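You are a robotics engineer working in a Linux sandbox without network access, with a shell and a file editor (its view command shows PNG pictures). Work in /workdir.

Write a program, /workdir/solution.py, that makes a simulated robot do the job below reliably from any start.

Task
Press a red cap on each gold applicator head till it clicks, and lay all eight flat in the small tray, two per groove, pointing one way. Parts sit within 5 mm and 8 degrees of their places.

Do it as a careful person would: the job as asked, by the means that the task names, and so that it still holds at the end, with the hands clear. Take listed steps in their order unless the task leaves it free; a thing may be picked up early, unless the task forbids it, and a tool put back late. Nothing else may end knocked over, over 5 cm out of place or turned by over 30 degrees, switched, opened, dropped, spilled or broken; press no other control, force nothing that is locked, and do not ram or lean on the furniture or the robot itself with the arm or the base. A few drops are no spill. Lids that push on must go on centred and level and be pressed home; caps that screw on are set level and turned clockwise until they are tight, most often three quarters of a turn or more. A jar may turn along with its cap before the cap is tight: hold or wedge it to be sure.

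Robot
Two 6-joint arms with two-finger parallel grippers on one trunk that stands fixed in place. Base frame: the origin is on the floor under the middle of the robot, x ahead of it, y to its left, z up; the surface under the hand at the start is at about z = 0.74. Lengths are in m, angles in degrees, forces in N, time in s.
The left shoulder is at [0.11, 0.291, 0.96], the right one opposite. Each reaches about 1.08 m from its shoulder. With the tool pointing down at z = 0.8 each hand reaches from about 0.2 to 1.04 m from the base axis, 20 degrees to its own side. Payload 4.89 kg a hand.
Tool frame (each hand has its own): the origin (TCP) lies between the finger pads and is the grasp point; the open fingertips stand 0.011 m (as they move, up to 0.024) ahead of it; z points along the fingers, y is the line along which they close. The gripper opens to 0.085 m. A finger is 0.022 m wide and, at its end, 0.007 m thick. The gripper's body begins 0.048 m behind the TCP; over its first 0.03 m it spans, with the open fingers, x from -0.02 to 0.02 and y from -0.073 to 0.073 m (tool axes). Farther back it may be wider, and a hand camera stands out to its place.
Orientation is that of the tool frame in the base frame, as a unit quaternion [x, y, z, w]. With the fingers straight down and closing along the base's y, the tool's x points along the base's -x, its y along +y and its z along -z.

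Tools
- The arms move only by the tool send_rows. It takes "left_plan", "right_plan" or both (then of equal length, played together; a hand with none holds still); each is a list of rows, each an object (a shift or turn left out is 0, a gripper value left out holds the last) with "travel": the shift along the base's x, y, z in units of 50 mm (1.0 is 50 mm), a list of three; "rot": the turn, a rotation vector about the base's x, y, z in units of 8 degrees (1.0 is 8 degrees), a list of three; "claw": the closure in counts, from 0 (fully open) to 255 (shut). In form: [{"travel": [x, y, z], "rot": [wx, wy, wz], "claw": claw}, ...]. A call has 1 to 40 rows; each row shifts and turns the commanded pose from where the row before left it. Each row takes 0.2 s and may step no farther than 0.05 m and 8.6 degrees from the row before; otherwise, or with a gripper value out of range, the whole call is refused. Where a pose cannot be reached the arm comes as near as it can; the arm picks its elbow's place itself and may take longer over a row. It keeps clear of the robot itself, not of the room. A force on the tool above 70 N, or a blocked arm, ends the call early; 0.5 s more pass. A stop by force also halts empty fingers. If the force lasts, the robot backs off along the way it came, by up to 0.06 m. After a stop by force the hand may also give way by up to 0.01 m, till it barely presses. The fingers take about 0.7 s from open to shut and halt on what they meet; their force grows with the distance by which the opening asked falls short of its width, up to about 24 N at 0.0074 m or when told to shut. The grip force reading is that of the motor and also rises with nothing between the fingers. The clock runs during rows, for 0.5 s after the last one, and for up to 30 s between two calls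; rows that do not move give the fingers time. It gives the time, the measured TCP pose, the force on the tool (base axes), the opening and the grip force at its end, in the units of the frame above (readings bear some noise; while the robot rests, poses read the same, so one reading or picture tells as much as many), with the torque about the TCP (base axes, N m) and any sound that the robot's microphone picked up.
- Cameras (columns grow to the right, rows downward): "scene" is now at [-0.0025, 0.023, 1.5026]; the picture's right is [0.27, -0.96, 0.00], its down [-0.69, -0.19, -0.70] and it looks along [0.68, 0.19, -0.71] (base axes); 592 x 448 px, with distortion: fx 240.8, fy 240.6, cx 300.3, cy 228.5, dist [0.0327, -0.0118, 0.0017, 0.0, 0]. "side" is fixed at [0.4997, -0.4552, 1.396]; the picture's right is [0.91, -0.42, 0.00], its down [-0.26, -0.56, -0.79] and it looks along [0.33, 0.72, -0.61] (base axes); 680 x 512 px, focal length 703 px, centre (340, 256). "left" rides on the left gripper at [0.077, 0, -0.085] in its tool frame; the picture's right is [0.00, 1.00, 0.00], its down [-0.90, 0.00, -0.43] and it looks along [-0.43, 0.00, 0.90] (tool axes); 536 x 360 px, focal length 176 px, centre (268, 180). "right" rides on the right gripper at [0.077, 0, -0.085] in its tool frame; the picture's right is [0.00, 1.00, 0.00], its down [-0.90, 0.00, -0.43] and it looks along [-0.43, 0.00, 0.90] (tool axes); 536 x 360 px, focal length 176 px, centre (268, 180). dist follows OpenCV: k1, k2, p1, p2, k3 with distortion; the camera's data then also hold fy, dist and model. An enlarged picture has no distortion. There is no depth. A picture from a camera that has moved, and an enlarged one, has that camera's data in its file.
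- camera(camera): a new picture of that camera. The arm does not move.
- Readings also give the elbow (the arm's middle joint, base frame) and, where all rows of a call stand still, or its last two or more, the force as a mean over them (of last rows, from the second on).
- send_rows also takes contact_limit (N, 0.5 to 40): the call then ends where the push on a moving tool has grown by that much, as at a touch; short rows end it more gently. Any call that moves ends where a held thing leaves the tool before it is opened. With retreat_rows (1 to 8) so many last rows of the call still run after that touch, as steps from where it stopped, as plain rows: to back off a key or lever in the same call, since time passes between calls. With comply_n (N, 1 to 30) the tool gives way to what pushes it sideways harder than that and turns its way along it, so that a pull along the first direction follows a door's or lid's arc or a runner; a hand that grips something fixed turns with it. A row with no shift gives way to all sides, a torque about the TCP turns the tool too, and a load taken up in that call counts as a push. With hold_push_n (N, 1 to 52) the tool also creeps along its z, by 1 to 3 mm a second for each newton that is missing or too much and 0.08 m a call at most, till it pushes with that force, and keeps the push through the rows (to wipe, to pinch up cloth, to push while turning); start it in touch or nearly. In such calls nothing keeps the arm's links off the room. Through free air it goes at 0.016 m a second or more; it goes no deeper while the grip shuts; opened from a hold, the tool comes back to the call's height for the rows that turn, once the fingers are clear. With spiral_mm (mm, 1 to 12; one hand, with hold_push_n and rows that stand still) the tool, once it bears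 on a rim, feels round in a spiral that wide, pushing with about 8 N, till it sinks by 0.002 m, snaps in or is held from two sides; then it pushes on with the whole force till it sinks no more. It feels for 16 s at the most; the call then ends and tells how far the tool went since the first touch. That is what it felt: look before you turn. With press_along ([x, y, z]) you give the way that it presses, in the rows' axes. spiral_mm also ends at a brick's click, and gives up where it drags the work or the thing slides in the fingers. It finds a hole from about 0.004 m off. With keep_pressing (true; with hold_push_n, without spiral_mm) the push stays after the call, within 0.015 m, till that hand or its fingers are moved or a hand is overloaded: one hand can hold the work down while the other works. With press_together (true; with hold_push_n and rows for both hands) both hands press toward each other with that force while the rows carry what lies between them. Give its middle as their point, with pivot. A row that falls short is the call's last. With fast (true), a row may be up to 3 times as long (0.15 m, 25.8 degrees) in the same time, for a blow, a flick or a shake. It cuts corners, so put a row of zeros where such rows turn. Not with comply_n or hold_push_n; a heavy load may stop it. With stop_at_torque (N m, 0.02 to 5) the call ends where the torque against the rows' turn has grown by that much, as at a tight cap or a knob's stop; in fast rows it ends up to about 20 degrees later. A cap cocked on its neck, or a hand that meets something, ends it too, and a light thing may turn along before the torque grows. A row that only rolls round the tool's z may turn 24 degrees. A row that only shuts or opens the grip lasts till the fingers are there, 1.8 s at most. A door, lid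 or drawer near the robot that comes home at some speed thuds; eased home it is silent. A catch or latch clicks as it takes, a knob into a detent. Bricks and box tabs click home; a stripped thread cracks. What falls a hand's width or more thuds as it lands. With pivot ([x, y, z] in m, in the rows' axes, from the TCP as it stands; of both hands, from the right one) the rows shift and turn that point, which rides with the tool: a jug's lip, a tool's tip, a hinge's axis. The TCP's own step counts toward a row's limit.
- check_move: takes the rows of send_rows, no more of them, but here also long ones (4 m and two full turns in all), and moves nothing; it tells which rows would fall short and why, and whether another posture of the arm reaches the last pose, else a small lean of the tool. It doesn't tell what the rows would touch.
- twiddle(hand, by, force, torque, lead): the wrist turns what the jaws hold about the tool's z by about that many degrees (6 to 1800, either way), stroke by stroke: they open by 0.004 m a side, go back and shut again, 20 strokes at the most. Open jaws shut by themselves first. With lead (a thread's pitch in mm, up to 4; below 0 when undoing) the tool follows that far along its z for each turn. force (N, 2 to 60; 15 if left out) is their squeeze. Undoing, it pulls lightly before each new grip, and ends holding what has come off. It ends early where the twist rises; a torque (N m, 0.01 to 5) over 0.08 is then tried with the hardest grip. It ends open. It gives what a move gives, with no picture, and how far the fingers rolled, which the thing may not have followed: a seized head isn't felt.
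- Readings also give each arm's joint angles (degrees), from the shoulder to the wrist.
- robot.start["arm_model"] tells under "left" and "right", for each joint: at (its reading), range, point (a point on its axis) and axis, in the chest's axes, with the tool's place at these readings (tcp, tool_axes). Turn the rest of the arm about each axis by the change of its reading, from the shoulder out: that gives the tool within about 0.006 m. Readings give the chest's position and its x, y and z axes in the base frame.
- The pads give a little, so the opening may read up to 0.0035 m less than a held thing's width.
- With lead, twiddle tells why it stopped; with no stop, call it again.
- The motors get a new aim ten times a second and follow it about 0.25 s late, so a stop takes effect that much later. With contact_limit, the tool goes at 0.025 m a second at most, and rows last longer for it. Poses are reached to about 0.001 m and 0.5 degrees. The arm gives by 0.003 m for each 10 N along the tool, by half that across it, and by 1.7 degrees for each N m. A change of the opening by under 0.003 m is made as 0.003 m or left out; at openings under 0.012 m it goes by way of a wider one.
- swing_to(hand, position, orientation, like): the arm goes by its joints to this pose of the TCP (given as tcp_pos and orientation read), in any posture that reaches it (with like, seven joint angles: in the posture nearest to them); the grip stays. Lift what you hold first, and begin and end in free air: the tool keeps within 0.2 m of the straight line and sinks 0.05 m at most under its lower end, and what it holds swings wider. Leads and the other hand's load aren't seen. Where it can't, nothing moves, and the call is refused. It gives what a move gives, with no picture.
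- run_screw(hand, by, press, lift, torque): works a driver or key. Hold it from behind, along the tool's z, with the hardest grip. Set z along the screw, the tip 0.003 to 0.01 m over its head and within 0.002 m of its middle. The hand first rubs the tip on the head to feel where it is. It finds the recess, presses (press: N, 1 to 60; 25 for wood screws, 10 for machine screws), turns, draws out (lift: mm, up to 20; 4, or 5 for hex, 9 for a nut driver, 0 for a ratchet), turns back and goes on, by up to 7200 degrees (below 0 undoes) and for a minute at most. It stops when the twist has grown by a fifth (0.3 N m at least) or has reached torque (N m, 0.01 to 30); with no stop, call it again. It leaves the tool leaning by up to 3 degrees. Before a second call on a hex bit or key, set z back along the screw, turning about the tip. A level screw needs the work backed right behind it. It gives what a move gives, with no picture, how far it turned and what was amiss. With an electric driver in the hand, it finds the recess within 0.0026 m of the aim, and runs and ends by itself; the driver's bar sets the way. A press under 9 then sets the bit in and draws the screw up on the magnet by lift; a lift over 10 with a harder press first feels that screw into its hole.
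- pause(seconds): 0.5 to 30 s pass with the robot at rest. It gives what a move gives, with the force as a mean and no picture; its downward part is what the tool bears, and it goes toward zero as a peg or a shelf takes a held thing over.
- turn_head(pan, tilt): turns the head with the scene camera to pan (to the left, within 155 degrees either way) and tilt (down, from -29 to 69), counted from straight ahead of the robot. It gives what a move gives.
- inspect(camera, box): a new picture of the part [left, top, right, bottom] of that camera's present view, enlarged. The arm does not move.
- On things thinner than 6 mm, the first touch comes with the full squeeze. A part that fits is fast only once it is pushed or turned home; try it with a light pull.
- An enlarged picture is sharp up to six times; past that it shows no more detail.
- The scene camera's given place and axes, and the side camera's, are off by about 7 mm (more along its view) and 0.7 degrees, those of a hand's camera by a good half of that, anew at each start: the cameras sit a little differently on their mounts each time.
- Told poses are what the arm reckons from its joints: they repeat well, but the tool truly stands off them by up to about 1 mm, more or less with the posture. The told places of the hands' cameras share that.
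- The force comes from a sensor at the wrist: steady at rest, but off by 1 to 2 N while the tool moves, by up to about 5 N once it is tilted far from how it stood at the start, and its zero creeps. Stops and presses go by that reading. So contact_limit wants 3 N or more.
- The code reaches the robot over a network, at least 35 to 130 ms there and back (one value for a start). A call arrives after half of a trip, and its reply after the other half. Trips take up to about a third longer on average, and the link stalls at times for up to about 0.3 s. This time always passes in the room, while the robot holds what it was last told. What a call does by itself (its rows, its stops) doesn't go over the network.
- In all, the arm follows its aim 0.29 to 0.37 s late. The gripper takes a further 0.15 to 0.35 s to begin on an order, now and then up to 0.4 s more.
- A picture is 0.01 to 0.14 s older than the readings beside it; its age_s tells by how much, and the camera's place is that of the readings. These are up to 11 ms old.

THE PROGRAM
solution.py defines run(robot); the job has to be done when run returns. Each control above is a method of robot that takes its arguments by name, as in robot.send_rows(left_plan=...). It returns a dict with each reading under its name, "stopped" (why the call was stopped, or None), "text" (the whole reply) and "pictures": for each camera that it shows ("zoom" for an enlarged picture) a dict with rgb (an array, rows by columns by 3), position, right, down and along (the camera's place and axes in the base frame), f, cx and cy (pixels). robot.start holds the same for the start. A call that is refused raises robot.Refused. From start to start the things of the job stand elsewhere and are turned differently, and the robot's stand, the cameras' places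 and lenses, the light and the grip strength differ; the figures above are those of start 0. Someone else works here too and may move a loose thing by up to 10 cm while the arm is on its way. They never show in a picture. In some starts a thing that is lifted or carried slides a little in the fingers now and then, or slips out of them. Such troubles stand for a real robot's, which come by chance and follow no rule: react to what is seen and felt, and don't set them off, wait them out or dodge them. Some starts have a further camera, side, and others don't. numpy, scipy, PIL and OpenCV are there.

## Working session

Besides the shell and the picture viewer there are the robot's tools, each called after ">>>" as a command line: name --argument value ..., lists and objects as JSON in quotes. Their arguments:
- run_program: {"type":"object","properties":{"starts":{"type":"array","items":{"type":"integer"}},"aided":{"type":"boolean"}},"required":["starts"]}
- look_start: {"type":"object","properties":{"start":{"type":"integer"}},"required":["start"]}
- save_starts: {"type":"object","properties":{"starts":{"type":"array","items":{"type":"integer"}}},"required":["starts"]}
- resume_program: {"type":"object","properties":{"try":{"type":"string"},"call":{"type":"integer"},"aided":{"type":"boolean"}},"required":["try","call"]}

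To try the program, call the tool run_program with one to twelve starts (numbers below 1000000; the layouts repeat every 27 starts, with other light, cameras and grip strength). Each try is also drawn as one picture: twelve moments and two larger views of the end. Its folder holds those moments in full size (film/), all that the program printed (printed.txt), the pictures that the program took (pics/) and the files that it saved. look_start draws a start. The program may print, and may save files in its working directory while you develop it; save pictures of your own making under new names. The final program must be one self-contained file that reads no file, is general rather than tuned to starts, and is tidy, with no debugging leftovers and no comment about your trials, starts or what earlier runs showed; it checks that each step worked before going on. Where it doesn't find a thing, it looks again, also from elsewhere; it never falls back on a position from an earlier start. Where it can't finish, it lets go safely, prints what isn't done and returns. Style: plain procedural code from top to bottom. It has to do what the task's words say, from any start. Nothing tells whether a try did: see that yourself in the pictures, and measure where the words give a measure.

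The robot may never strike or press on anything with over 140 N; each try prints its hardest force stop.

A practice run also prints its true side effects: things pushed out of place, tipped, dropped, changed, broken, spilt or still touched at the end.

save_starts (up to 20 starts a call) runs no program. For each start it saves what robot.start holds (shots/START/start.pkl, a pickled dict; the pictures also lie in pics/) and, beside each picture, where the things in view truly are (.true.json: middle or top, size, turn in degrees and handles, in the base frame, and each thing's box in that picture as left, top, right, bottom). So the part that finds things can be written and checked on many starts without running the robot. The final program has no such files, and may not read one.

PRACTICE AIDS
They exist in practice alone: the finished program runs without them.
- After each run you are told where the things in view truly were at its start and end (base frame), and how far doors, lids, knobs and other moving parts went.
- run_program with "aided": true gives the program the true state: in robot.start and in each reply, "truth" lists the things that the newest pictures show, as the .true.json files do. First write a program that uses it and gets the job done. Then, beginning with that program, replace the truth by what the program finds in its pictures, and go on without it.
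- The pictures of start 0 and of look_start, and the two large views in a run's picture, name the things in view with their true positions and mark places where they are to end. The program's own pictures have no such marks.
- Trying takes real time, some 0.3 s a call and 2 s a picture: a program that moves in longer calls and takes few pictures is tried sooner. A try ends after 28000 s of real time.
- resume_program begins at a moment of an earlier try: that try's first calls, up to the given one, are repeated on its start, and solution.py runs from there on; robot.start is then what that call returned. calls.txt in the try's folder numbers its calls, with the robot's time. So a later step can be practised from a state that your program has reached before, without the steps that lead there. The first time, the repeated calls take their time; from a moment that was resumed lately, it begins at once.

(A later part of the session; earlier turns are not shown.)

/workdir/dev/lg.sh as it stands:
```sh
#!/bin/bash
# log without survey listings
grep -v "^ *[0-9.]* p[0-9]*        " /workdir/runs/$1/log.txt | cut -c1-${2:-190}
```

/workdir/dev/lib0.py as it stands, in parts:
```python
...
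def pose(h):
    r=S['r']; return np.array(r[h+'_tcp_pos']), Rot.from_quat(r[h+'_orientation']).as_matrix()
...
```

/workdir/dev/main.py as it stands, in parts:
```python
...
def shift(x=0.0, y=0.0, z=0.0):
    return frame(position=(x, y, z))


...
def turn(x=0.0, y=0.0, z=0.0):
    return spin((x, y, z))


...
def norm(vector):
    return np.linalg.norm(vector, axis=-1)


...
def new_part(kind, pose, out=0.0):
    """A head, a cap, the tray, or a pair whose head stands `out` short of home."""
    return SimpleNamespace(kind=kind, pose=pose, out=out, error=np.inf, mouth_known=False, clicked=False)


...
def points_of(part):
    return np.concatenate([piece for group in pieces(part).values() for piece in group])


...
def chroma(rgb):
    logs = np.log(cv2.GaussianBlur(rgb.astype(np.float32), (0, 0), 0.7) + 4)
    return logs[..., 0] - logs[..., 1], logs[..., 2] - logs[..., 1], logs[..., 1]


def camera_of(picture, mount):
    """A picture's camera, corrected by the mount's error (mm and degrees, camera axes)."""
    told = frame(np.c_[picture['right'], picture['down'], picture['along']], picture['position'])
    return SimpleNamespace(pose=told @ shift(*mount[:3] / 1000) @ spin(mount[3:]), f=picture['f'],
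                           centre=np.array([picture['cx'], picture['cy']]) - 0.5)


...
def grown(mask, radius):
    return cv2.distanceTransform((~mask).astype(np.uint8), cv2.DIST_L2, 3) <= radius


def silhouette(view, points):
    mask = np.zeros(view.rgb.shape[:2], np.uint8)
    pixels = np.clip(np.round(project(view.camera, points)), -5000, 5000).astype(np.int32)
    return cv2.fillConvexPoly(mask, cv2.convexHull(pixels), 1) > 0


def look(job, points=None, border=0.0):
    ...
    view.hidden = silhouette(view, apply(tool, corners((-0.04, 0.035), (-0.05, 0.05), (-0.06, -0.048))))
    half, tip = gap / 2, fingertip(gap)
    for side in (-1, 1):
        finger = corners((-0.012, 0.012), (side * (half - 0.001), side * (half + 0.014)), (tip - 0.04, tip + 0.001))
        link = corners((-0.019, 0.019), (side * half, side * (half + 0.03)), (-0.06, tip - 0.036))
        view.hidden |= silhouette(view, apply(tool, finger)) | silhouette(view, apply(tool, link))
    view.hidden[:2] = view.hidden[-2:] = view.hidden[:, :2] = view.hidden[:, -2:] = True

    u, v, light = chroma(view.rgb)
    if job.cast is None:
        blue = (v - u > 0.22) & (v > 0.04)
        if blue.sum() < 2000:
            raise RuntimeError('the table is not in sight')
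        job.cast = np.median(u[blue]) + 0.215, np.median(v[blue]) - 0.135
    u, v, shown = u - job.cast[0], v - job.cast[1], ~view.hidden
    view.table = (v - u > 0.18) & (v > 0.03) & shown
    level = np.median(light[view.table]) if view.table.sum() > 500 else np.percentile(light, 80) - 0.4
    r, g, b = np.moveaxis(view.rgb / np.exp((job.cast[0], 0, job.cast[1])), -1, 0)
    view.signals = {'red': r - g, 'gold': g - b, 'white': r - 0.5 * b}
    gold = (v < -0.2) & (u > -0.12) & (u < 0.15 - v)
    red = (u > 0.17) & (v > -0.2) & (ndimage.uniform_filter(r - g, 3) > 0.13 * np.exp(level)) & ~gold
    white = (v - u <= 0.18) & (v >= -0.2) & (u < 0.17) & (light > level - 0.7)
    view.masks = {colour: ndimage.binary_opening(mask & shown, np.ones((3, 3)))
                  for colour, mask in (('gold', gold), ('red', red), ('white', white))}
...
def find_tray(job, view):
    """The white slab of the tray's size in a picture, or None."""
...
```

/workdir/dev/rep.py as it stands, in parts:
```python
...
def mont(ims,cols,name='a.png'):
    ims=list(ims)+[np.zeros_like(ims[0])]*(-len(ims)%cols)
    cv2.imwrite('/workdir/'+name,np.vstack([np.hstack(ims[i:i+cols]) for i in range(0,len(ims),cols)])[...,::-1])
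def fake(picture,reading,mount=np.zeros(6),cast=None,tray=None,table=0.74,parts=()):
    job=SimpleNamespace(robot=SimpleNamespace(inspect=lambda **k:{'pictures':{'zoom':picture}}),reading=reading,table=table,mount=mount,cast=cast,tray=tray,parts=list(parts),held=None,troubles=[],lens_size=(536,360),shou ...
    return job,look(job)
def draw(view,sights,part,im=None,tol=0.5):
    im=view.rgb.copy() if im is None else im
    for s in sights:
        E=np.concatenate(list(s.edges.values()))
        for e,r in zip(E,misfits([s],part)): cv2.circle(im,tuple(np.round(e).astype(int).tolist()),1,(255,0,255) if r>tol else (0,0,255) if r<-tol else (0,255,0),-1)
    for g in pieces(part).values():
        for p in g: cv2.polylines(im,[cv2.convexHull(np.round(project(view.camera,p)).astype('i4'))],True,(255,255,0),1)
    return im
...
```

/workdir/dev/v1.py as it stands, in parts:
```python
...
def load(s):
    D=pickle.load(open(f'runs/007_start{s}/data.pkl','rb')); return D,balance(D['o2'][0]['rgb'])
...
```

View /workdir/a.png

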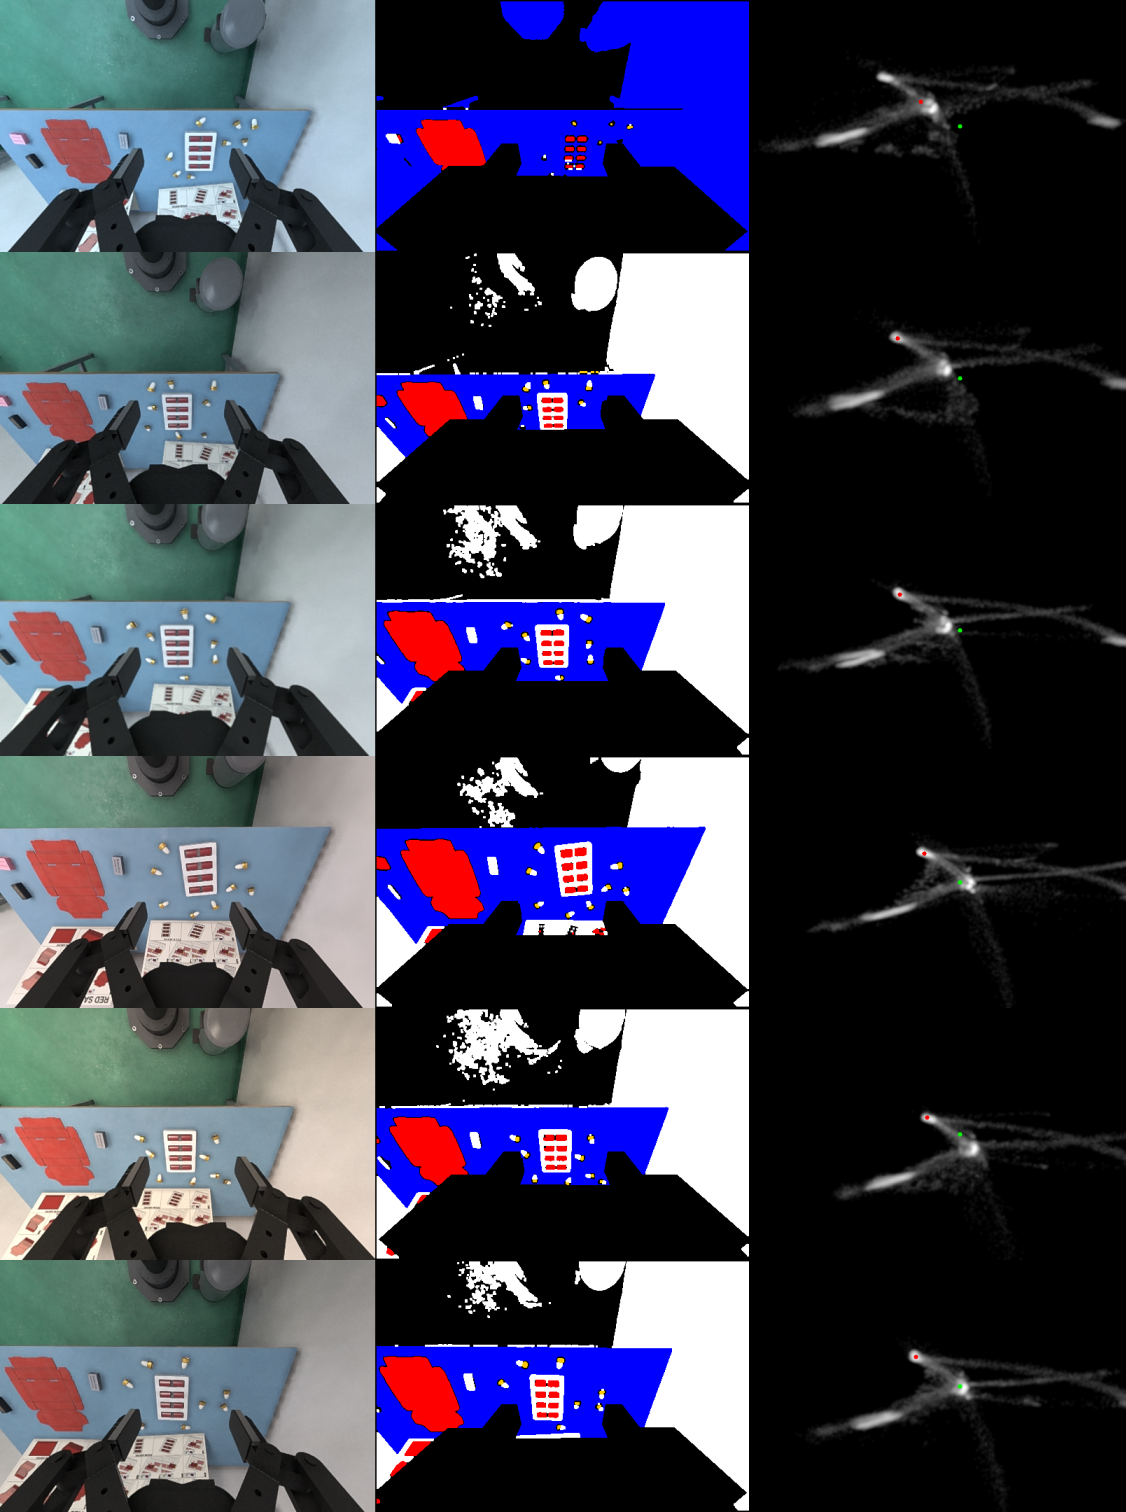

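```bash
cd /workdir; dev/lg.sh 013_start207 210 | grep -n -B28 -A3 "no room" | head -60; ls runs/013_start207/*.png
```

```text
169- 503.0 p087   examine pair[781.2 136.1 751.8] yaw -91.6 up 1.00 out 0.0 err 0.13 placed moved [ 0.  -1.5  0. ] 0.2   TRUE-est [-0.1 -1.1  0.2] dyaw -0.4 tilt 90 (est 90)
170- 503.0 p087 CHECK_CAP cap[664.  300.  748.8] yaw 28.3 up 1.00 out 0.0 err 0.21 table
171- 505.7 p088   examine cap[663.6 299.6 748.8] yaw 28.8 up 1.00 out 0.0 err 0.08 table moved [-0.4 -0.4  0. ] 0.5 mouth  TRUE-est [ 0.4 -0.6  0.2] dyaw 0.2 tilt 90 (est 90)
172- 505.7 p088 INSERT head[755.1 316.2 746.6] yaw 143.8 up 0.99 out 0.0 err 0.22 table
173- 509.8 p089   examine head[754.6 316.5 746.6] yaw 143.6 up 0.99 out 0.0 err 0.11 table moved [-0.5  0.3  0. ] 0.2   TRUE-est [-0.6 -0.5  0.4] dyaw 0.4 tilt 99 (est 99)
174- 509.8 p089   grasp cost 0.4 open 45.0 lean [-3. -4.] roll -39 room 54 q7 -39.0
175- 513.3 p089    descend missing -0.0 err [-0.4 -0.8 -0. ] F [-0.2, -0.4, 0.5]
176- 515.2 p089    gap asked 25.5 got 31.2 force 19.6
177- 517.7 p089 FAULT drop head at [708.6 311.6 782.6] 
178- 522.2 p089 !! in send : the part slipped out of the fingers
179- 544.5 p097 SURVEY tray[755.8 163.9 739.8] yaw -1.4 up 1.00 out 0.0 err 0.20 wall [ -1.1 100. ] 0.626 {'head': 5, 'cap': 5, 'pair': 3} cpu 11.5
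180- 544.5 p097 CHECK_CAP cap[664.4 299.9 748.8] yaw -151.2 up 1.00 out 0.0 err 0.36 table
181- 548.2 p098   examine cap[663.9 300.1 748.8] yaw 28.9 up 1.00 out 0.0 err 0.12 table moved [-0.5  0.2  0. ] 179.9 mouth  TRUE-est [ 0.1 -1.1  0.2] dyaw 0.1 tilt 90 (est 90)
182- 548.2 p098 MOVE_ASIDE cap[663.9 300.1 748.8] yaw 28.9 up 1.00 out 0.0 err 0.12 table
183- 549.5 p099   examine cap[663.9 300.2 748.8] yaw 29.0 up 1.00 out 0.0 err 0.10 table moved [0.  0.1 0. ] 0.0 mouth  TRUE-est [ 0.1 -1.2  0.2] dyaw 0.0 tilt 90 (est 90)
184- 549.5 p099   grasp cost 3.0 open 36.5 lean [ 0. -0.] roll 28 room 62 q7 27.3
185- 553.3 p099    descend missing -0.3 err [ 0.5  0.1 -0.3] F [-0.2, -0.3, 0.1]
186- 554.4 p099    gap asked 25.5 got 30.8 force 25.3
187- 564.7 p099    descend missing 2.8 err [0.2 0.5 2.8] F [-0.5, -0.4, 0.3]
188- 565.9 p099    gap asked 42.8 got 42.0 force 0.0
189- 565.9 p099   put cap[640.  312.  748.8] yaw -131.3 up 1.00 out 0.0 err 0.10
190- 565.9 p099 INSERT head[713.3 279.7 746.6] yaw -5.3 up 0.99 out 0.0 err 1.05 table
191- 574.6 p101   examine head[702.  284.  765.7] yaw 19.4 up 0.16 out 0.0 err 1.03 astray moved [-11.3   4.2  19.1] 89.7   TRUE-est [ -0.    8.  -13.7] dyaw -30.4 tilt 104 (est 10)
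192- 574.6 p101 MOVE_ASIDE head[702.  284.  765.7] yaw 19.4 up 0.16 out 0.0 err 1.03 astray
193- 583.0 p103   examine head[702.4 293.2 751.8] yaw 79.4 up -0.01 out 0.0 err 0.36 astray moved [  0.4   9.2 -13.9] 100.0   TRUE-est [-0.4 -1.2  0.2] dyaw -0.4 tilt 104 (est 104)
194- 583.0 p103   grasp cost 51.9 open 65.5 lean [-1.9 36.1] roll -0 room 75 q7 100.7
195- 591.5 p103    descend missing 0.4 err [ 0.7 -0.   0.4] F [1.7, 2.6, -1.8]
196- 593.4 p103    gap asked 38.5 got 45.6 force 32.1
197: 593.4 p103 !! in put_down : there is no room to put a part down
198: 593.4 p103 !! in put_down : there is no room to put a part down
199: 593.4 p103 !! in put_down : there is no room to put a part down
200: 593.4 p103 !! in put_down : there is no room to put a part down
201: 593.4 p103 !! in put_down : there is no room to put a part down
202: 593.4 p103 !! in put_down : there is no room to put a part down
203: 593.4 p103 !! in put_down : there is no room to put a part down
204: 593.4 p103 !! in put_down : there is no room to put a part down
205: 593.4 p103 !! in put_down : there is no room to put a part down
206: 593.4 p103 !! in put_down : there is no room to put a part down
207: 593.4 p103 !! in put_down : there is no room to put a part down
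208: 593.4 p103 !! in put_down : there is no room to put a part down
209: 593.4 p103 !! in put_down : there is no room to put a part down
210: 593.4 p103 !! in put_down : there is no room to put a part down
211: 593.4 p103 !! in put_down : there is no room to put a part down
212: 593.4 p103 !! in put_down : there is no room to put a part down
213: 593.4 p103 !! in put_down : there is no room to put a part down
214: 593.4 p103 !! in put_down : there is no room to put a part down
215: 593.4 p103 !! in put_down : there is no room to put a part down
216: 593.4 p103 !! in put_down : there is no room to put a part down
217: 593.4 p103 !! in put_down : there is no room to put a part down
218: 593.4 p103 !! in put_down : there is no room to put a part down
219: 593.4 p103 !! in put_down : there is no room to put a part down
220: 593.4 p103 !! in put_down : there is no room to put a part down
221: 593.4 p103 !! in put_down : there is no room to put a part down
222: 593.4 p103 !! in put_down : there is no room to put a part down
223: 593.4 p103 !! in put_down : there is no room to put a part down
224: 593.4 p103 !! in put_down : there is no room to put a part down
225: 593.4 p103 !! in put_down : there is no room to put a part down
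226: 593.4 p103 !! in put_down : there is no room to put a part down
227: 593.4 p103 !! in put_down : there is no room to put a part down
228: 593.4 p103 !! in put_down : there is no room to put a part down
runs/013_start207/film.png
runs/013_start207/map018.png
runs/013_start207/map045.png
runs/013_start207/map056.png
runs/013_start207/map071.png
runs/013_start207/map097.png
```

>>> save_starts --starts '[300,301,302,303,304,305,306,307,308,309,310,311,312,313,314,315,316,317,318,319]'

```text
shots/300: start.pkl, pics/000_scene.true.json, pics/000_right.true.json, pics/000_left.true.json, pics/000_side.true.json
shots/301: start.pkl, pics/000_scene.true.json, pics/000_right.true.json, pics/000_left.true.json, pics/000_side.true.json
shots/302: start.pkl, pics/000_scene.true.json, pics/000_right.true.json, pics/000_left.true.json, pics/000_side.true.json
shots/303: start.pkl, pics/000_scene.true.json, pics/000_right.true.json, pics/000_left.true.json, pics/000_side.true.json
shots/304: start.pkl, pics/000_scene.true.json, pics/000_right.true.json, pics/000_left.true.json, pics/000_side.true.json
shots/305: start.pkl, pics/000_scene.true.json, pics/000_right.true.json, pics/000_left.true.json, pics/000_side.true.json
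shots/306: start.pkl, pics/000_scene.true.json, pics/000_right.true.json, pics/000_left.true.json, pics/000_side.true.json
shots/307: start.pkl, pics/000_scene.true.json, pics/000_right.true.json, pics/000_left.true.json, pics/000_side.true.json
shots/308: start.pkl, pics/000_scene.true.json, pics/000_right.true.json, pics/000_left.true.json, pics/000_side.true.json
shots/309: start.pkl, pics/000_scene.true.json, pics/000_right.true.json, pics/000_left.true.json, pics/000_side.true.json
shots/310: start.pkl, pics/000_scene.true.json, pics/000_right.true.json, pics/000_left.true.json, pics/000_side.true.json
shots/311: start.pkl, pics/000_scene.true.json, pics/000_right.true.json, pics/000_left.true.json, pics/000_side.true.json
shots/312: start.pkl, pics/000_scene.true.json, pics/000_right.true.json, pics/000_left.true.json, pics/000_side.true.json
shots/313: start.pkl, pics/000_scene.true.json, pics/000_right.true.json, pics/000_left.true.json, pics/000_side.true.json
shots/314: start.pkl, pics/000_scene.true.json, pics/000_right.true.json, pics/000_left.true.json, pics/000_side.true.json
shots/315: start.pkl, pics/000_scene.true.json, pics/000_right.true.json, pics/000_left.true.json, pics/000_side.true.json
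shots/316: start.pkl, pics/000_scene.true.json, pics/000_right.true.json, pics/000_left.true.json, pics/000_side.true.json
shots/317: start.pkl, pics/000_scene.true.json, pics/000_right.true.json, pics/000_left.true.json, pics/000_side.true.json
shots/318: start.pkl, pics/000_scene.true.json, pics/000_right.true.json, pics/000_left.true.json, pics/000_side.true.json
shots/319: start.pkl, pics/000_scene.true.json, pics/000_right.true.json, pics/000_left.true.json, pics/000_side.true.json
```

>>> save_starts --starts '[320,321,322,323,324,325,326,327,328,329,330,331,332,333,334,335,336,337,338,339]'

```text
shots/320: start.pkl, pics/000_scene.true.json, pics/000_right.true.json, pics/000_left.true.json, pics/000_side.true.json
shots/321: start.pkl, pics/000_scene.true.json, pics/000_right.true.json, pics/000_left.true.json, pics/000_side.true.json
shots/322: start.pkl, pics/000_scene.true.json, pics/000_right.true.json, pics/000_left.true.json, pics/000_side.true.json
shots/323: start.pkl, pics/000_scene.true.json, pics/000_right.true.json, pics/000_left.true.json, pics/000_side.true.json
shots/324: start.pkl, pics/000_scene.true.json, pics/000_right.true.json, pics/000_left.true.json, pics/000_side.true.json
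shots/325: start.pkl, pics/000_scene.true.json, pics/000_right.true.json, pics/000_left.true.json, pics/000_side.true.json
shots/326: start.pkl, pics/000_scene.true.json, pics/000_right.true.json, pics/000_left.true.json, pics/000_side.true.json
shots/327: start.pkl, pics/000_scene.true.json, pics/000_right.true.json, pics/000_left.true.json, pics/000_side.true.json
shots/328: start.pkl, pics/000_scene.true.json, pics/000_right.true.json, pics/000_left.true.json, pics/000_side.true.json
shots/329: start.pkl, pics/000_scene.true.json, pics/000_right.true.json, pics/000_left.true.json, pics/000_side.true.json
shots/330: start.pkl, pics/000_scene.true.json, pics/000_right.true.json, pics/000_left.true.json, pics/000_side.true.json
shots/331: start.pkl, pics/000_scene.true.json, pics/000_right.true.json, pics/000_left.true.json, pics/000_side.true.json
shots/332: start.pkl, pics/000_scene.true.json, pics/000_right.true.json, pics/000_left.true.json, pics/000_side.true.json
shots/333: start.pkl, pics/000_scene.true.json, pics/000_right.true.json, pics/000_left.true.json, pics/000_side.true.json
shots/334: start.pkl, pics/000_scene.true.json, pics/000_right.true.json, pics/000_left.true.json, pics/000_side.true.json
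shots/335: start.pkl, pics/000_scene.true.json, pics/000_right.true.json, pics/000_left.true.json, pics/000_side.true.json
shots/336: start.pkl, pics/000_scene.true.json, pics/000_right.true.json, pics/000_left.true.json, pics/000_side.true.json
shots/337: start.pkl, pics/000_scene.true.json, pics/000_right.true.json, pics/000_left.true.json, pics/000_side.true.json
shots/338: start.pkl, pics/000_scene.true.json, pics/000_right.true.json, pics/000_left.true.json, pics/000_side.true.json
shots/339: start.pkl, pics/000_scene.true.json, pics/000_right.true.json, pics/000_left.true.json, pics/000_side.true.json
```

>>> save_starts --starts '[340,341,342,343,344,345,346,347,348,349,350,351,352,353,354,355,356,357,358,359]'

```text
shots/340: start.pkl, pics/000_scene.true.json, pics/000_right.true.json, pics/000_left.true.json, pics/000_side.true.json
shots/341: start.pkl, pics/000_scene.true.json, pics/000_right.true.json, pics/000_left.true.json, pics/000_side.true.json
shots/342: start.pkl, pics/000_scene.true.json, pics/000_right.true.json, pics/000_left.true.json, pics/000_side.true.json
shots/343: start.pkl, pics/000_scene.true.json, pics/000_right.true.json, pics/000_left.true.json, pics/000_side.true.json
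shots/344: start.pkl, pics/000_scene.true.json, pics/000_right.true.json, pics/000_left.true.json, pics/000_side.true.json
shots/345: start.pkl, pics/000_scene.true.json, pics/000_right.true.json, pics/000_left.true.json, pics/000_side.true.json
shots/346: start.pkl, pics/000_scene.true.json, pics/000_right.true.json, pics/000_left.true.json, pics/000_side.true.json
shots/347: start.pkl, pics/000_scene.true.json, pics/000_right.true.json, pics/000_left.true.json, pics/000_side.true.json
shots/348: start.pkl, pics/000_scene.true.json, pics/000_right.true.json, pics/000_left.true.json, pics/000_side.true.json
shots/349: start.pkl, pics/000_scene.true.json, pics/000_right.true.json, pics/000_left.true.json, pics/000_side.true.json
shots/350: start.pkl, pics/000_scene.true.json, pics/000_right.true.json, pics/000_left.true.json, pics/000_side.true.json
shots/351: start.pkl, pics/000_scene.true.json, pics/000_right.true.json, pics/000_left.true.json, pics/000_side.true.json
shots/352: start.pkl, pics/000_scene.true.json, pics/000_right.true.json, pics/000_left.true.json, pics/000_side.true.json
shots/353: start.pkl, pics/000_scene.true.json, pics/000_right.true.json, pics/000_left.true.json, pics/000_side.true.json
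shots/354: start.pkl, pics/000_scene.true.json, pics/000_right.true.json, pics/000_left.true.json, pics/000_side.true.json
shots/355: start.pkl, pics/000_scene.true.json, pics/000_right.true.json, pics/000_left.true.json, pics/000_side.true.json
shots/356: start.pkl, pics/000_scene.true.json, pics/000_right.true.json, pics/000_left.true.json, pics/000_side.true.json
shots/357: start.pkl, pics/000_scene.true.json, pics/000_right.true.json, pics/000_left.true.json, pics/000_side.true.json
shots/358: start.pkl, pics/000_scene.true.json, pics/000_right.true.json, pics/000_left.true.json, pics/000_side.true.json
shots/359: start.pkl, pics/000_scene.true.json, pics/000_right.true.json, pics/000_left.true.json, pics/000_side.true.json
```

>>> save_starts --starts '[360,361,362,363,364,365,366,367,368,369,370,371,372,373,374,375,376,377,378,379]'

```text
shots/360: start.pkl, pics/000_scene.true.json, pics/000_right.true.json, pics/000_left.true.json, pics/000_side.true.json
shots/361: start.pkl, pics/000_scene.true.json, pics/000_right.true.json, pics/000_left.true.json, pics/000_side.true.json
shots/362: start.pkl, pics/000_scene.true.json, pics/000_right.true.json, pics/000_left.true.json, pics/000_side.true.json
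shots/363: start.pkl, pics/000_scene.true.json, pics/000_right.true.json, pics/000_left.true.json, pics/000_side.true.json
shots/364: start.pkl, pics/000_scene.true.json, pics/000_right.true.json, pics/000_left.true.json, pics/000_side.true.json
shots/365: start.pkl, pics/000_scene.true.json, pics/000_right.true.json, pics/000_left.true.json, pics/000_side.true.json
shots/366: start.pkl, pics/000_scene.true.json, pics/000_right.true.json, pics/000_left.true.json, pics/000_side.true.json
shots/367: start.pkl, pics/000_scene.true.json, pics/000_right.true.json, pics/000_left.true.json, pics/000_side.true.json
shots/368: start.pkl, pics/000_scene.true.json, pics/000_right.true.json, pics/000_left.true.json, pics/000_side.true.json
shots/369: start.pkl, pics/000_scene.true.json, pics/000_right.true.json, pics/000_left.true.json, pics/000_side.true.json
shots/370: start.pkl, pics/000_scene.true.json, pics/000_right.true.json, pics/000_left.true.json, pics/000_side.true.json
shots/371: start.pkl, pics/000_scene.true.json, pics/000_right.true.json, pics/000_left.true.json, pics/000_side.true.json
shots/372: start.pkl, pics/000_scene.true.json, pics/000_right.true.json, pics/000_left.true.json, pics/000_side.true.json
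shots/373: start.pkl, pics/000_scene.true.json, pics/000_right.true.json, pics/000_left.true.json, pics/000_side.true.json
shots/374: start.pkl, pics/000_scene.true.json, pics/000_right.true.json, pics/000_left.true.json, pics/000_side.true.json
shots/375: start.pkl, pics/000_scene.true.json, pics/000_right.true.json, pics/000_left.true.json, pics/000_side.true.json
shots/376: start.pkl, pics/000_scene.true.json, pics/000_right.true.json, pics/000_left.true.json, pics/000_side.true.json
shots/377: start.pkl, pics/000_scene.true.json, pics/000_right.true.json, pics/000_left.true.json, pics/000_side.true.json
shots/378: start.pkl, pics/000_scene.true.json, pics/000_right.true.json, pics/000_left.true.json, pics/000_side.true.json
shots/379: start.pkl, pics/000_scene.true.json, pics/000_right.true.json, pics/000_left.true.json, pics/000_side.true.json
```

>>> save_starts --starts '[380,381,382,383,384,385,386,387,388,389,390,391,392,393,394,395,396,397,398,399]'

```text
shots/380: start.pkl, pics/000_scene.true.json, pics/000_right.true.json, pics/000_left.true.json, pics/000_side.true.json
shots/381: start.pkl, pics/000_scene.true.json, pics/000_right.true.json, pics/000_left.true.json, pics/000_side.true.json
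shots/382: start.pkl, pics/000_scene.true.json, pics/000_right.true.json, pics/000_left.true.json, pics/000_side.true.json
shots/383: start.pkl, pics/000_scene.true.json, pics/000_right.true.json, pics/000_left.true.json, pics/000_side.true.json
shots/384: start.pkl, pics/000_scene.true.json, pics/000_right.true.json, pics/000_left.true.json, pics/000_side.true.json
shots/385: start.pkl, pics/000_scene.true.json, pics/000_right.true.json, pics/000_left.true.json, pics/000_side.true.json
shots/386: start.pkl, pics/000_scene.true.json, pics/000_right.true.json, pics/000_left.true.json, pics/000_side.true.json
shots/387: start.pkl, pics/000_scene.true.json, pics/000_right.true.json, pics/000_left.true.json, pics/000_side.true.json
shots/388: start.pkl, pics/000_scene.true.json, pics/000_right.true.json, pics/000_left.true.json, pics/000_side.true.json
shots/389: start.pkl, pics/000_scene.true.json, pics/000_right.true.json, pics/000_left.true.json, pics/000_side.true.json
shots/390: start.pkl, pics/000_scene.true.json, pics/000_right.true.json, pics/000_left.true.json, pics/000_side.true.json
shots/391: start.pkl, pics/000_scene.true.json, pics/000_right.true.json, pics/000_left.true.json, pics/000_side.true.json
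shots/392: start.pkl, pics/000_scene.true.json, pics/000_right.true.json, pics/000_left.true.json, pics/000_side.true.json
shots/393: start.pkl, pics/000_scene.true.json, pics/000_right.true.json, pics/000_left.true.json, pics/000_side.true.json
shots/394: start.pkl, pics/000_scene.true.json, pics/000_right.true.json, pics/000_left.true.json, pics/000_side.true.json
shots/395: start.pkl, pics/000_scene.true.json, pics/000_right.true.json, pics/000_left.true.json, pics/000_side.true.json
shots/396: start.pkl, pics/000_scene.true.json, pics/000_right.true.json, pics/000_left.true.json, pics/000_side.true.json
shots/397: start.pkl, pics/000_scene.true.json, pics/000_right.true.json, pics/000_left.true.json, pics/000_side.true.json
shots/398: start.pkl, pics/000_scene.true.json, pics/000_right.true.json, pics/000_left.true.json, pics/000_side.true.json
shots/399: start.pkl, pics/000_scene.true.json, pics/000_right.true.json, pics/000_left.true.json, pics/000_side.true.json
```

>>> save_starts --starts '[400,401,402,403,404,405,406,407,408,409,410,411,412,413,414,415,416,417,418,419]'

```text
shots/400: start.pkl, pics/000_scene.true.json, pics/000_right.true.json, pics/000_left.true.json, pics/000_side.true.json
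shots/401: start.pkl, pics/000_scene.true.json, pics/000_right.true.json, pics/000_left.true.json, pics/000_side.true.json
shots/402: start.pkl, pics/000_scene.true.json, pics/000_right.true.json, pics/000_left.true.json, pics/000_side.true.json
shots/403: start.pkl, pics/000_scene.true.json, pics/000_right.true.json, pics/000_left.true.json, pics/000_side.true.json
shots/404: start.pkl, pics/000_scene.true.json, pics/000_right.true.json, pics/000_left.true.json, pics/000_side.true.json
shots/405: start.pkl, pics/000_scene.true.json, pics/000_right.true.json, pics/000_left.true.json, pics/000_side.true.json
shots/406: start.pkl, pics/000_scene.true.json, pics/000_right.true.json, pics/000_left.true.json, pics/000_side.true.json
shots/407: start.pkl, pics/000_scene.true.json, pics/000_right.true.json, pics/000_left.true.json, pics/000_side.true.json
shots/408: start.pkl, pics/000_scene.true.json, pics/000_right.true.json, pics/000_left.true.json, pics/000_side.true.json
shots/409: start.pkl, pics/000_scene.true.json, pics/000_right.true.json, pics/000_left.true.json, pics/000_side.true.json
shots/410: start.pkl, pics/000_scene.true.json, pics/000_right.true.json, pics/000_left.true.json, pics/000_side.true.json
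shots/411: start.pkl, pics/000_scene.true.json, pics/000_right.true.json, pics/000_left.true.json, pics/000_side.true.json
shots/412: start.pkl, pics/000_scene.true.json, pics/000_right.true.json, pics/000_left.true.json, pics/000_side.true.json
shots/413: start.pkl, pics/000_scene.true.json, pics/000_right.true.json, pics/000_left.true.json, pics/000_side.true.json
shots/414: start.pkl, pics/000_scene.true.json, pics/000_right.true.json, pics/000_left.true.json, pics/000_side.true.json
shots/415: start.pkl, pics/000_scene.true.json, pics/000_right.true.json, pics/000_left.true.json, pics/000_side.true.json
shots/416: start.pkl, pics/000_scene.true.json, pics/000_right.true.json, pics/000_left.true.json, pics/000_side.true.json
shots/417: start.pkl, pics/000_scene.true.json, pics/000_right.true.json, pics/000_left.true.json, pics/000_side.true.json
shots/418: start.pkl, pics/000_scene.true.json, pics/000_right.true.json, pics/000_left.true.json, pics/000_side.true.json
shots/419: start.pkl, pics/000_scene.true.json, pics/000_right.true.json, pics/000_left.true.json, pics/000_side.true.json
```

>>> save_starts --starts '[420,421,422,423,424,425,426,427,428,429,430,431,432,433,434,435,436,437,438,202]'

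```text
shots/420: start.pkl, pics/000_scene.true.json, pics/000_right.true.json, pics/000_left.true.json, pics/000_side.true.json
shots/421: start.pkl, pics/000_scene.true.json, pics/000_right.true.json, pics/000_left.true.json, pics/000_side.true.json
shots/422: start.pkl, pics/000_scene.true.json, pics/000_right.true.json, pics/000_left.true.json, pics/000_side.true.json
shots/423: start.pkl, pics/000_scene.true.json, pics/000_right.true.json, pics/000_left.true.json, pics/000_side.true.json
shots/424: start.pkl, pics/000_scene.true.json, pics/000_right.true.json, pics/000_left.true.json, pics/000_side.true.json
shots/425: start.pkl, pics/000_scene.true.json, pics/000_right.true.json, pics/000_left.true.json, pics/000_side.true.json
shots/426: start.pkl, pics/000_scene.true.json, pics/000_right.true.json, pics/000_left.true.json, pics/000_side.true.json
shots/427: start.pkl, pics/000_scene.true.json, pics/000_right.true.json, pics/000_left.true.json, pics/000_side.true.json
shots/428: start.pkl, pics/000_scene.true.json, pics/000_right.true.json, pics/000_left.true.json, pics/000_side.true.json
shots/429: start.pkl, pics/000_scene.true.json, pics/000_right.true.json, pics/000_left.true.json, pics/000_side.true.json
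shots/430: start.pkl, pics/000_scene.true.json, pics/000_right.true.json, pics/000_left.true.json, pics/000_side.true.json
shots/431: start.pkl, pics/000_scene.true.json, pics/000_right.true.json, pics/000_left.true.json, pics/000_side.true.json
shots/432: start.pkl, pics/000_scene.true.json, pics/000_right.true.json, pics/000_left.true.json, pics/000_side.true.json
shots/433: start.pkl, pics/000_scene.true.json, pics/000_right.true.json, pics/000_left.true.json, pics/000_side.true.json
shots/434: start.pkl, pics/000_scene.true.json, pics/000_right.true.json, pics/000_left.true.json, pics/000_side.true.json
shots/435: start.pkl, pics/000_scene.true.json, pics/000_right.true.json, pics/000_left.true.json, pics/000_side.true.json
shots/436: start.pkl, pics/000_scene.true.json, pics/000_right.true.json, pics/000_left.true.json, pics/000_side.true.json
shots/437: start.pkl, pics/000_scene.true.json, pics/000_right.true.json, pics/000_left.true.json, pics/000_side.true.json
shots/438: start.pkl, pics/000_scene.true.json, pics/000_right.true.json, pics/000_left.true.json, pics/000_side.true.json
shots/202: start.pkl, pics/000_scene.true.json, pics/000_right.true.json, pics/000_left.true.json, pics/000_side.true.json
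```

```bash
cd /workdir/dev; python3 - <<'E'
s=open('main.py').read()
old=s[s.index("    u, v, light = chroma(view.rgb)\n    if job.cast is None:"):s.index("    view.table = (v - u > 0.18)")]
new='''    u, v, light = chroma(view.rgb)
    shown = ~view.hidden
    if job.cast is None:
        job.cast = colour_cast(u[shown], v[shown])
    u, v = u - job.cast[0], v - job.cast[1]
'''
s=s.replace(old,new)
s=s.replace('''def camera_of(picture, mount):''','''def colour_cast(u, v):
    """The camera's tint, from the bluest large area in view, which is the table."""
    blue = v >= np.percentile(v, 94)
    for _ in range(3):
        middle = np.median(u[blue]), np.median(v[blue])
        off = np.hypot(u - middle[0], v - middle[1])
        blue = off <= max(0.07, off.min())
    return middle[0] + 0.215, middle[1] - 0.135


def camera_of(picture, mount):''')
open('main.py','w').write(s)
E
cat > t12.py <<'E'
from rep import *
import os
rows=[]
for s in sorted(int(os.path.basename(d)) for d in glob.glob('/workdir/shots/*')):
    st=pickle.load(open(f'/workdir/shots/{s}/start.pkl','rb'))
    T=[t for f in glob.glob(f'/workdir/shots/{s}/pics/*.true.json') for t in json.load(open(f))['things'] if 'tray' in t['name']][0]
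    job,v=fake(st['pictures']['left'],st)
    tp=shift(*T['centre'][:2],0.74)@turn(z=T['yaw']+90)
    tray=find_tray(job,v)
    u,w,l=chroma(v.rgb)
    true=new_part('tray',tp); sil=silhouette(v,points_of(true))
    ring=grown(sil,14)&~grown(sil,6)&~v.hidden
    wh=sil&v.masks['white']; wh=wh&(l>np.median(l[wh])) if wh.any() else sil
    g=v.rgb[...,1].astype('f4'); er=ndimage.binary_erosion(v.table,iterations=5)
    noise=np.median(np.abs((g-cv2.blur(g,(3,3)))[er]))*1.5 if er.any() else 0
    uu=np.log(v.rgb[...,0]+4.)-np.log(v.rgb[...,1]+4.); cn=np.std((u-cv2.blur(u,(7,7)))[er])
    hid=v.hidden&(l<np.median(l[v.table])-1.0)
    edge=grown(hid,3)&grown(~hid,3)
    sharp=np.percentile(np.hypot(*np.gradient(g))[edge],90)/np.exp(np.median(l[v.table]))
    rows.append((s,*job.cast,np.median(u[ring])+0.215,np.median(w[ring])-0.135,np.exp(np.median(l[ring])),np.exp(np.median(l[wh])),np.median(u[wh])-job.cast[0],np.median(w[wh])-job.cast[1],cn*100,sharp,
      norm(tray.pose[:2,3]-tp[:2,3])*1000 if tray else -1,tray.error if tray else -1,(sil&v.hidden).sum()/sil.sum()))
R=np.array(rows); np.save('stats.npy',R)
names='s cu cv tu tv table white wu wv noise sharp terr err hidden'.split()
np.set_printoptions(precision=3)
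for i,n in enumerate(names[1:],1):
    o=np.argsort(R[:,i]); print(n,np.percentile(R[:,i],[0,5,50,95,100]),'lo',R[o[:4],0].astype(int),'hi',R[o[-4:],0].astype(int))
print('cast err',np.abs(R[:,1:3]-R[:,3:5]).max(0))
print(R[(R[:,11]<0)|(R[:,11]>20)][:,[0,11,12,13]])
E
python3 t12.py
```

```text
cu [-0.14  -0.049 -0.006  0.057  0.194] lo [202 434 330   0] hi [ 15 317 361 418]
cv [-0.125 -0.045  0.014  0.071  0.098] lo [418 310 301 369] hi [353 202 434 330]
tu [-0.139 -0.046 -0.004  0.06   0.19 ] lo [202 434 330   0] hi [ 15 317 361 418]
tv [-0.123 -0.046  0.013  0.071  0.099] lo [418 310 301 369] hi [307 202 434 330]
table [111.514 121.923 145.325 171.028 192.466] lo [354 428 314 433] hi [374 302 324  17]
white [172.033 188.764 220.784 255.669 258.339] lo [310 354 300 433] hi [ 17 302  29 324]
wu [-0.136 -0.014  0.005  0.016  0.062] lo [418 361 410 338] hi [405 360 314  17]
wv [-0.086 -0.022  0.005  0.015  0.038] lo [434  17 419 374] hi [326 418   2 338]
noise [0.256 0.283 0.411 0.788 1.016] lo [338 432 301 317] hi [380 394 355 354]
sharp [0.299 0.317 0.449 0.628 0.668] lo [  9 320 417 340] hi [420 384 376 416]
terr [ -1.     -1.      5.244  60.207 768.515] lo [6 7 9 8] hi [352  25  34 303]
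err [-1.    -1.     0.711  1.347  1.957] lo [6 7 9 8] hi [ 31 435   2  10]
hidden [0.    0.    0.279 0.819 0.952] lo [15 11 22 38] hi [395 306  26 310]
cast err [0.018 0.013]
[[  4.     42.542   1.283   0.451]
 [  6.     -1.     -1.      0.69 ]
 [  7.     -1.     -1.      0.827]
 [  8.     -1.     -1.      0.752]
 [  9.     -1.     -1.      0.518]
 [ 10.    119.189   1.957   0.619]
 [ 22.    346.894   0.377   0.   ]
 [ 24.     -1.     -1.      0.491]
 [ 25.    659.396   0.196   0.325]
 [ 26.     -1.     -1.      0.933]
 [ 28.     -1.     -1.      0.805]
 [ 33.     43.375   0.43    0.656]
 [ 34.    732.536   0.324   0.615]
 [ 35.     41.573   1.218   0.399]
 [ 36.     -1.     -1.      0.752]
 [ 37.     -1.     -1.      0.592]
 [202.     -1.     -1.      0.687]
 [303.    768.515   0.545   0.667]
 [306.     -1.     -1.      0.93 ]
 [310.     -1.     -1.      0.952]
 [315.     47.394   0.574   0.63 ]
 [316.     -1.     -1.      0.728]
 [321.     -1.     -1.      0.648]
 [330.     50.534   0.93    0.504]
 [332.     38.836   1.083   0.583]
 [336.    563.395   0.26    0.06 ]
 [337.     -1.     -1.      0.748]
 [338.     53.548   0.824   0.55 ]
 [341.     -1.     -1.      0.807]
 [348.     -1.     -1.      0.841]
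 [349.     -1.     -1.      0.825]
 [350.     55.357   0.986   0.572]
 [352.    564.095   0.517   0.103]
 [357.     -1.     -1.      0.53 ]
 [358.     -1.     -1.      0.728]
 [359.     -1.     -1.      0.625]
 [360.     -1.     -1.      0.655]
 [364.     60.183   0.797   0.553]
 [366.     46.962   1.045   0.428]
 [368.     -1.     -1.      0.786]
 [370.     22.87    0.916   0.25 ]
 [372.     -1.     -1.      0.819]
 [374.     -1.     -1.      0.802]
 [375.     -1.     -1.      0.642]
 [377.     56.501   0.725   0.506]
 [378.     -1.     -1.      0.597]
 [384.     -1.     -1.      0.563]
 [385.     -1.     -1.      0.536]
 [387.     -1.     -1.      0.656]
 [388.     -1.     -1.      0.843]
 [391.     -1.     -1.      0.452]
 [393.     -1.     -1.      0.69 ]
 [395.     -1.     -1.      0.89 ]
 [412.     -1.     -1.      0.456]
 [417.     -1.     -1.      0.745]
 [418.     -1.     -1.      0.859]
 [420.     52.293   1.088   0.561]
 [421.     59.823   0.516   0.502]
 [426.     57.439   0.872   0.655]
 [427.    547.062   0.546   0.   ]
 [429.     -1.     -1.      0.686]
 [430.     -1.     -1.      0.715]
 [431.     60.645   0.771   0.596]
 [433.     48.777   0.681   0.561]
 [438.     -1.     -1.      0.628]]
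```

```bash
cd /workdir/dev; cat > t13.py <<'E'
from rep import *
ims=[]
for s in map(int,sys.argv[1:]):
    st=pickle.load(open(f'/workdir/shots/{s}/start.pkl','rb'))
    job,v=fake(st['pictures']['left'],st)
    im=v.rgb.copy(); m=np.zeros_like(im); m[v.table]=(0,0,255); m[v.masks['white']]=255; m[v.masks['red']]=(255,0,0); m[v.masks['gold']]=(255,200,0)
    t=find_tray(job,v)
    if t: im=draw(v,[],t)
    cv2.putText(im,'%d'%s,(5,20),0,0.7,(255,255,0),2)
    ims+=[im,m]
mont(ims,4)
a=cv2.imread('/workdir/a.png'); cv2.imwrite('/workdir/a.png',cv2.resize(a,None,fx=0.75,fy=0.75,interpolation=cv2.INTER_AREA))
E
python3 t13.py 418 361 17 324 434 354 22 427
```

```text
(no output)
```

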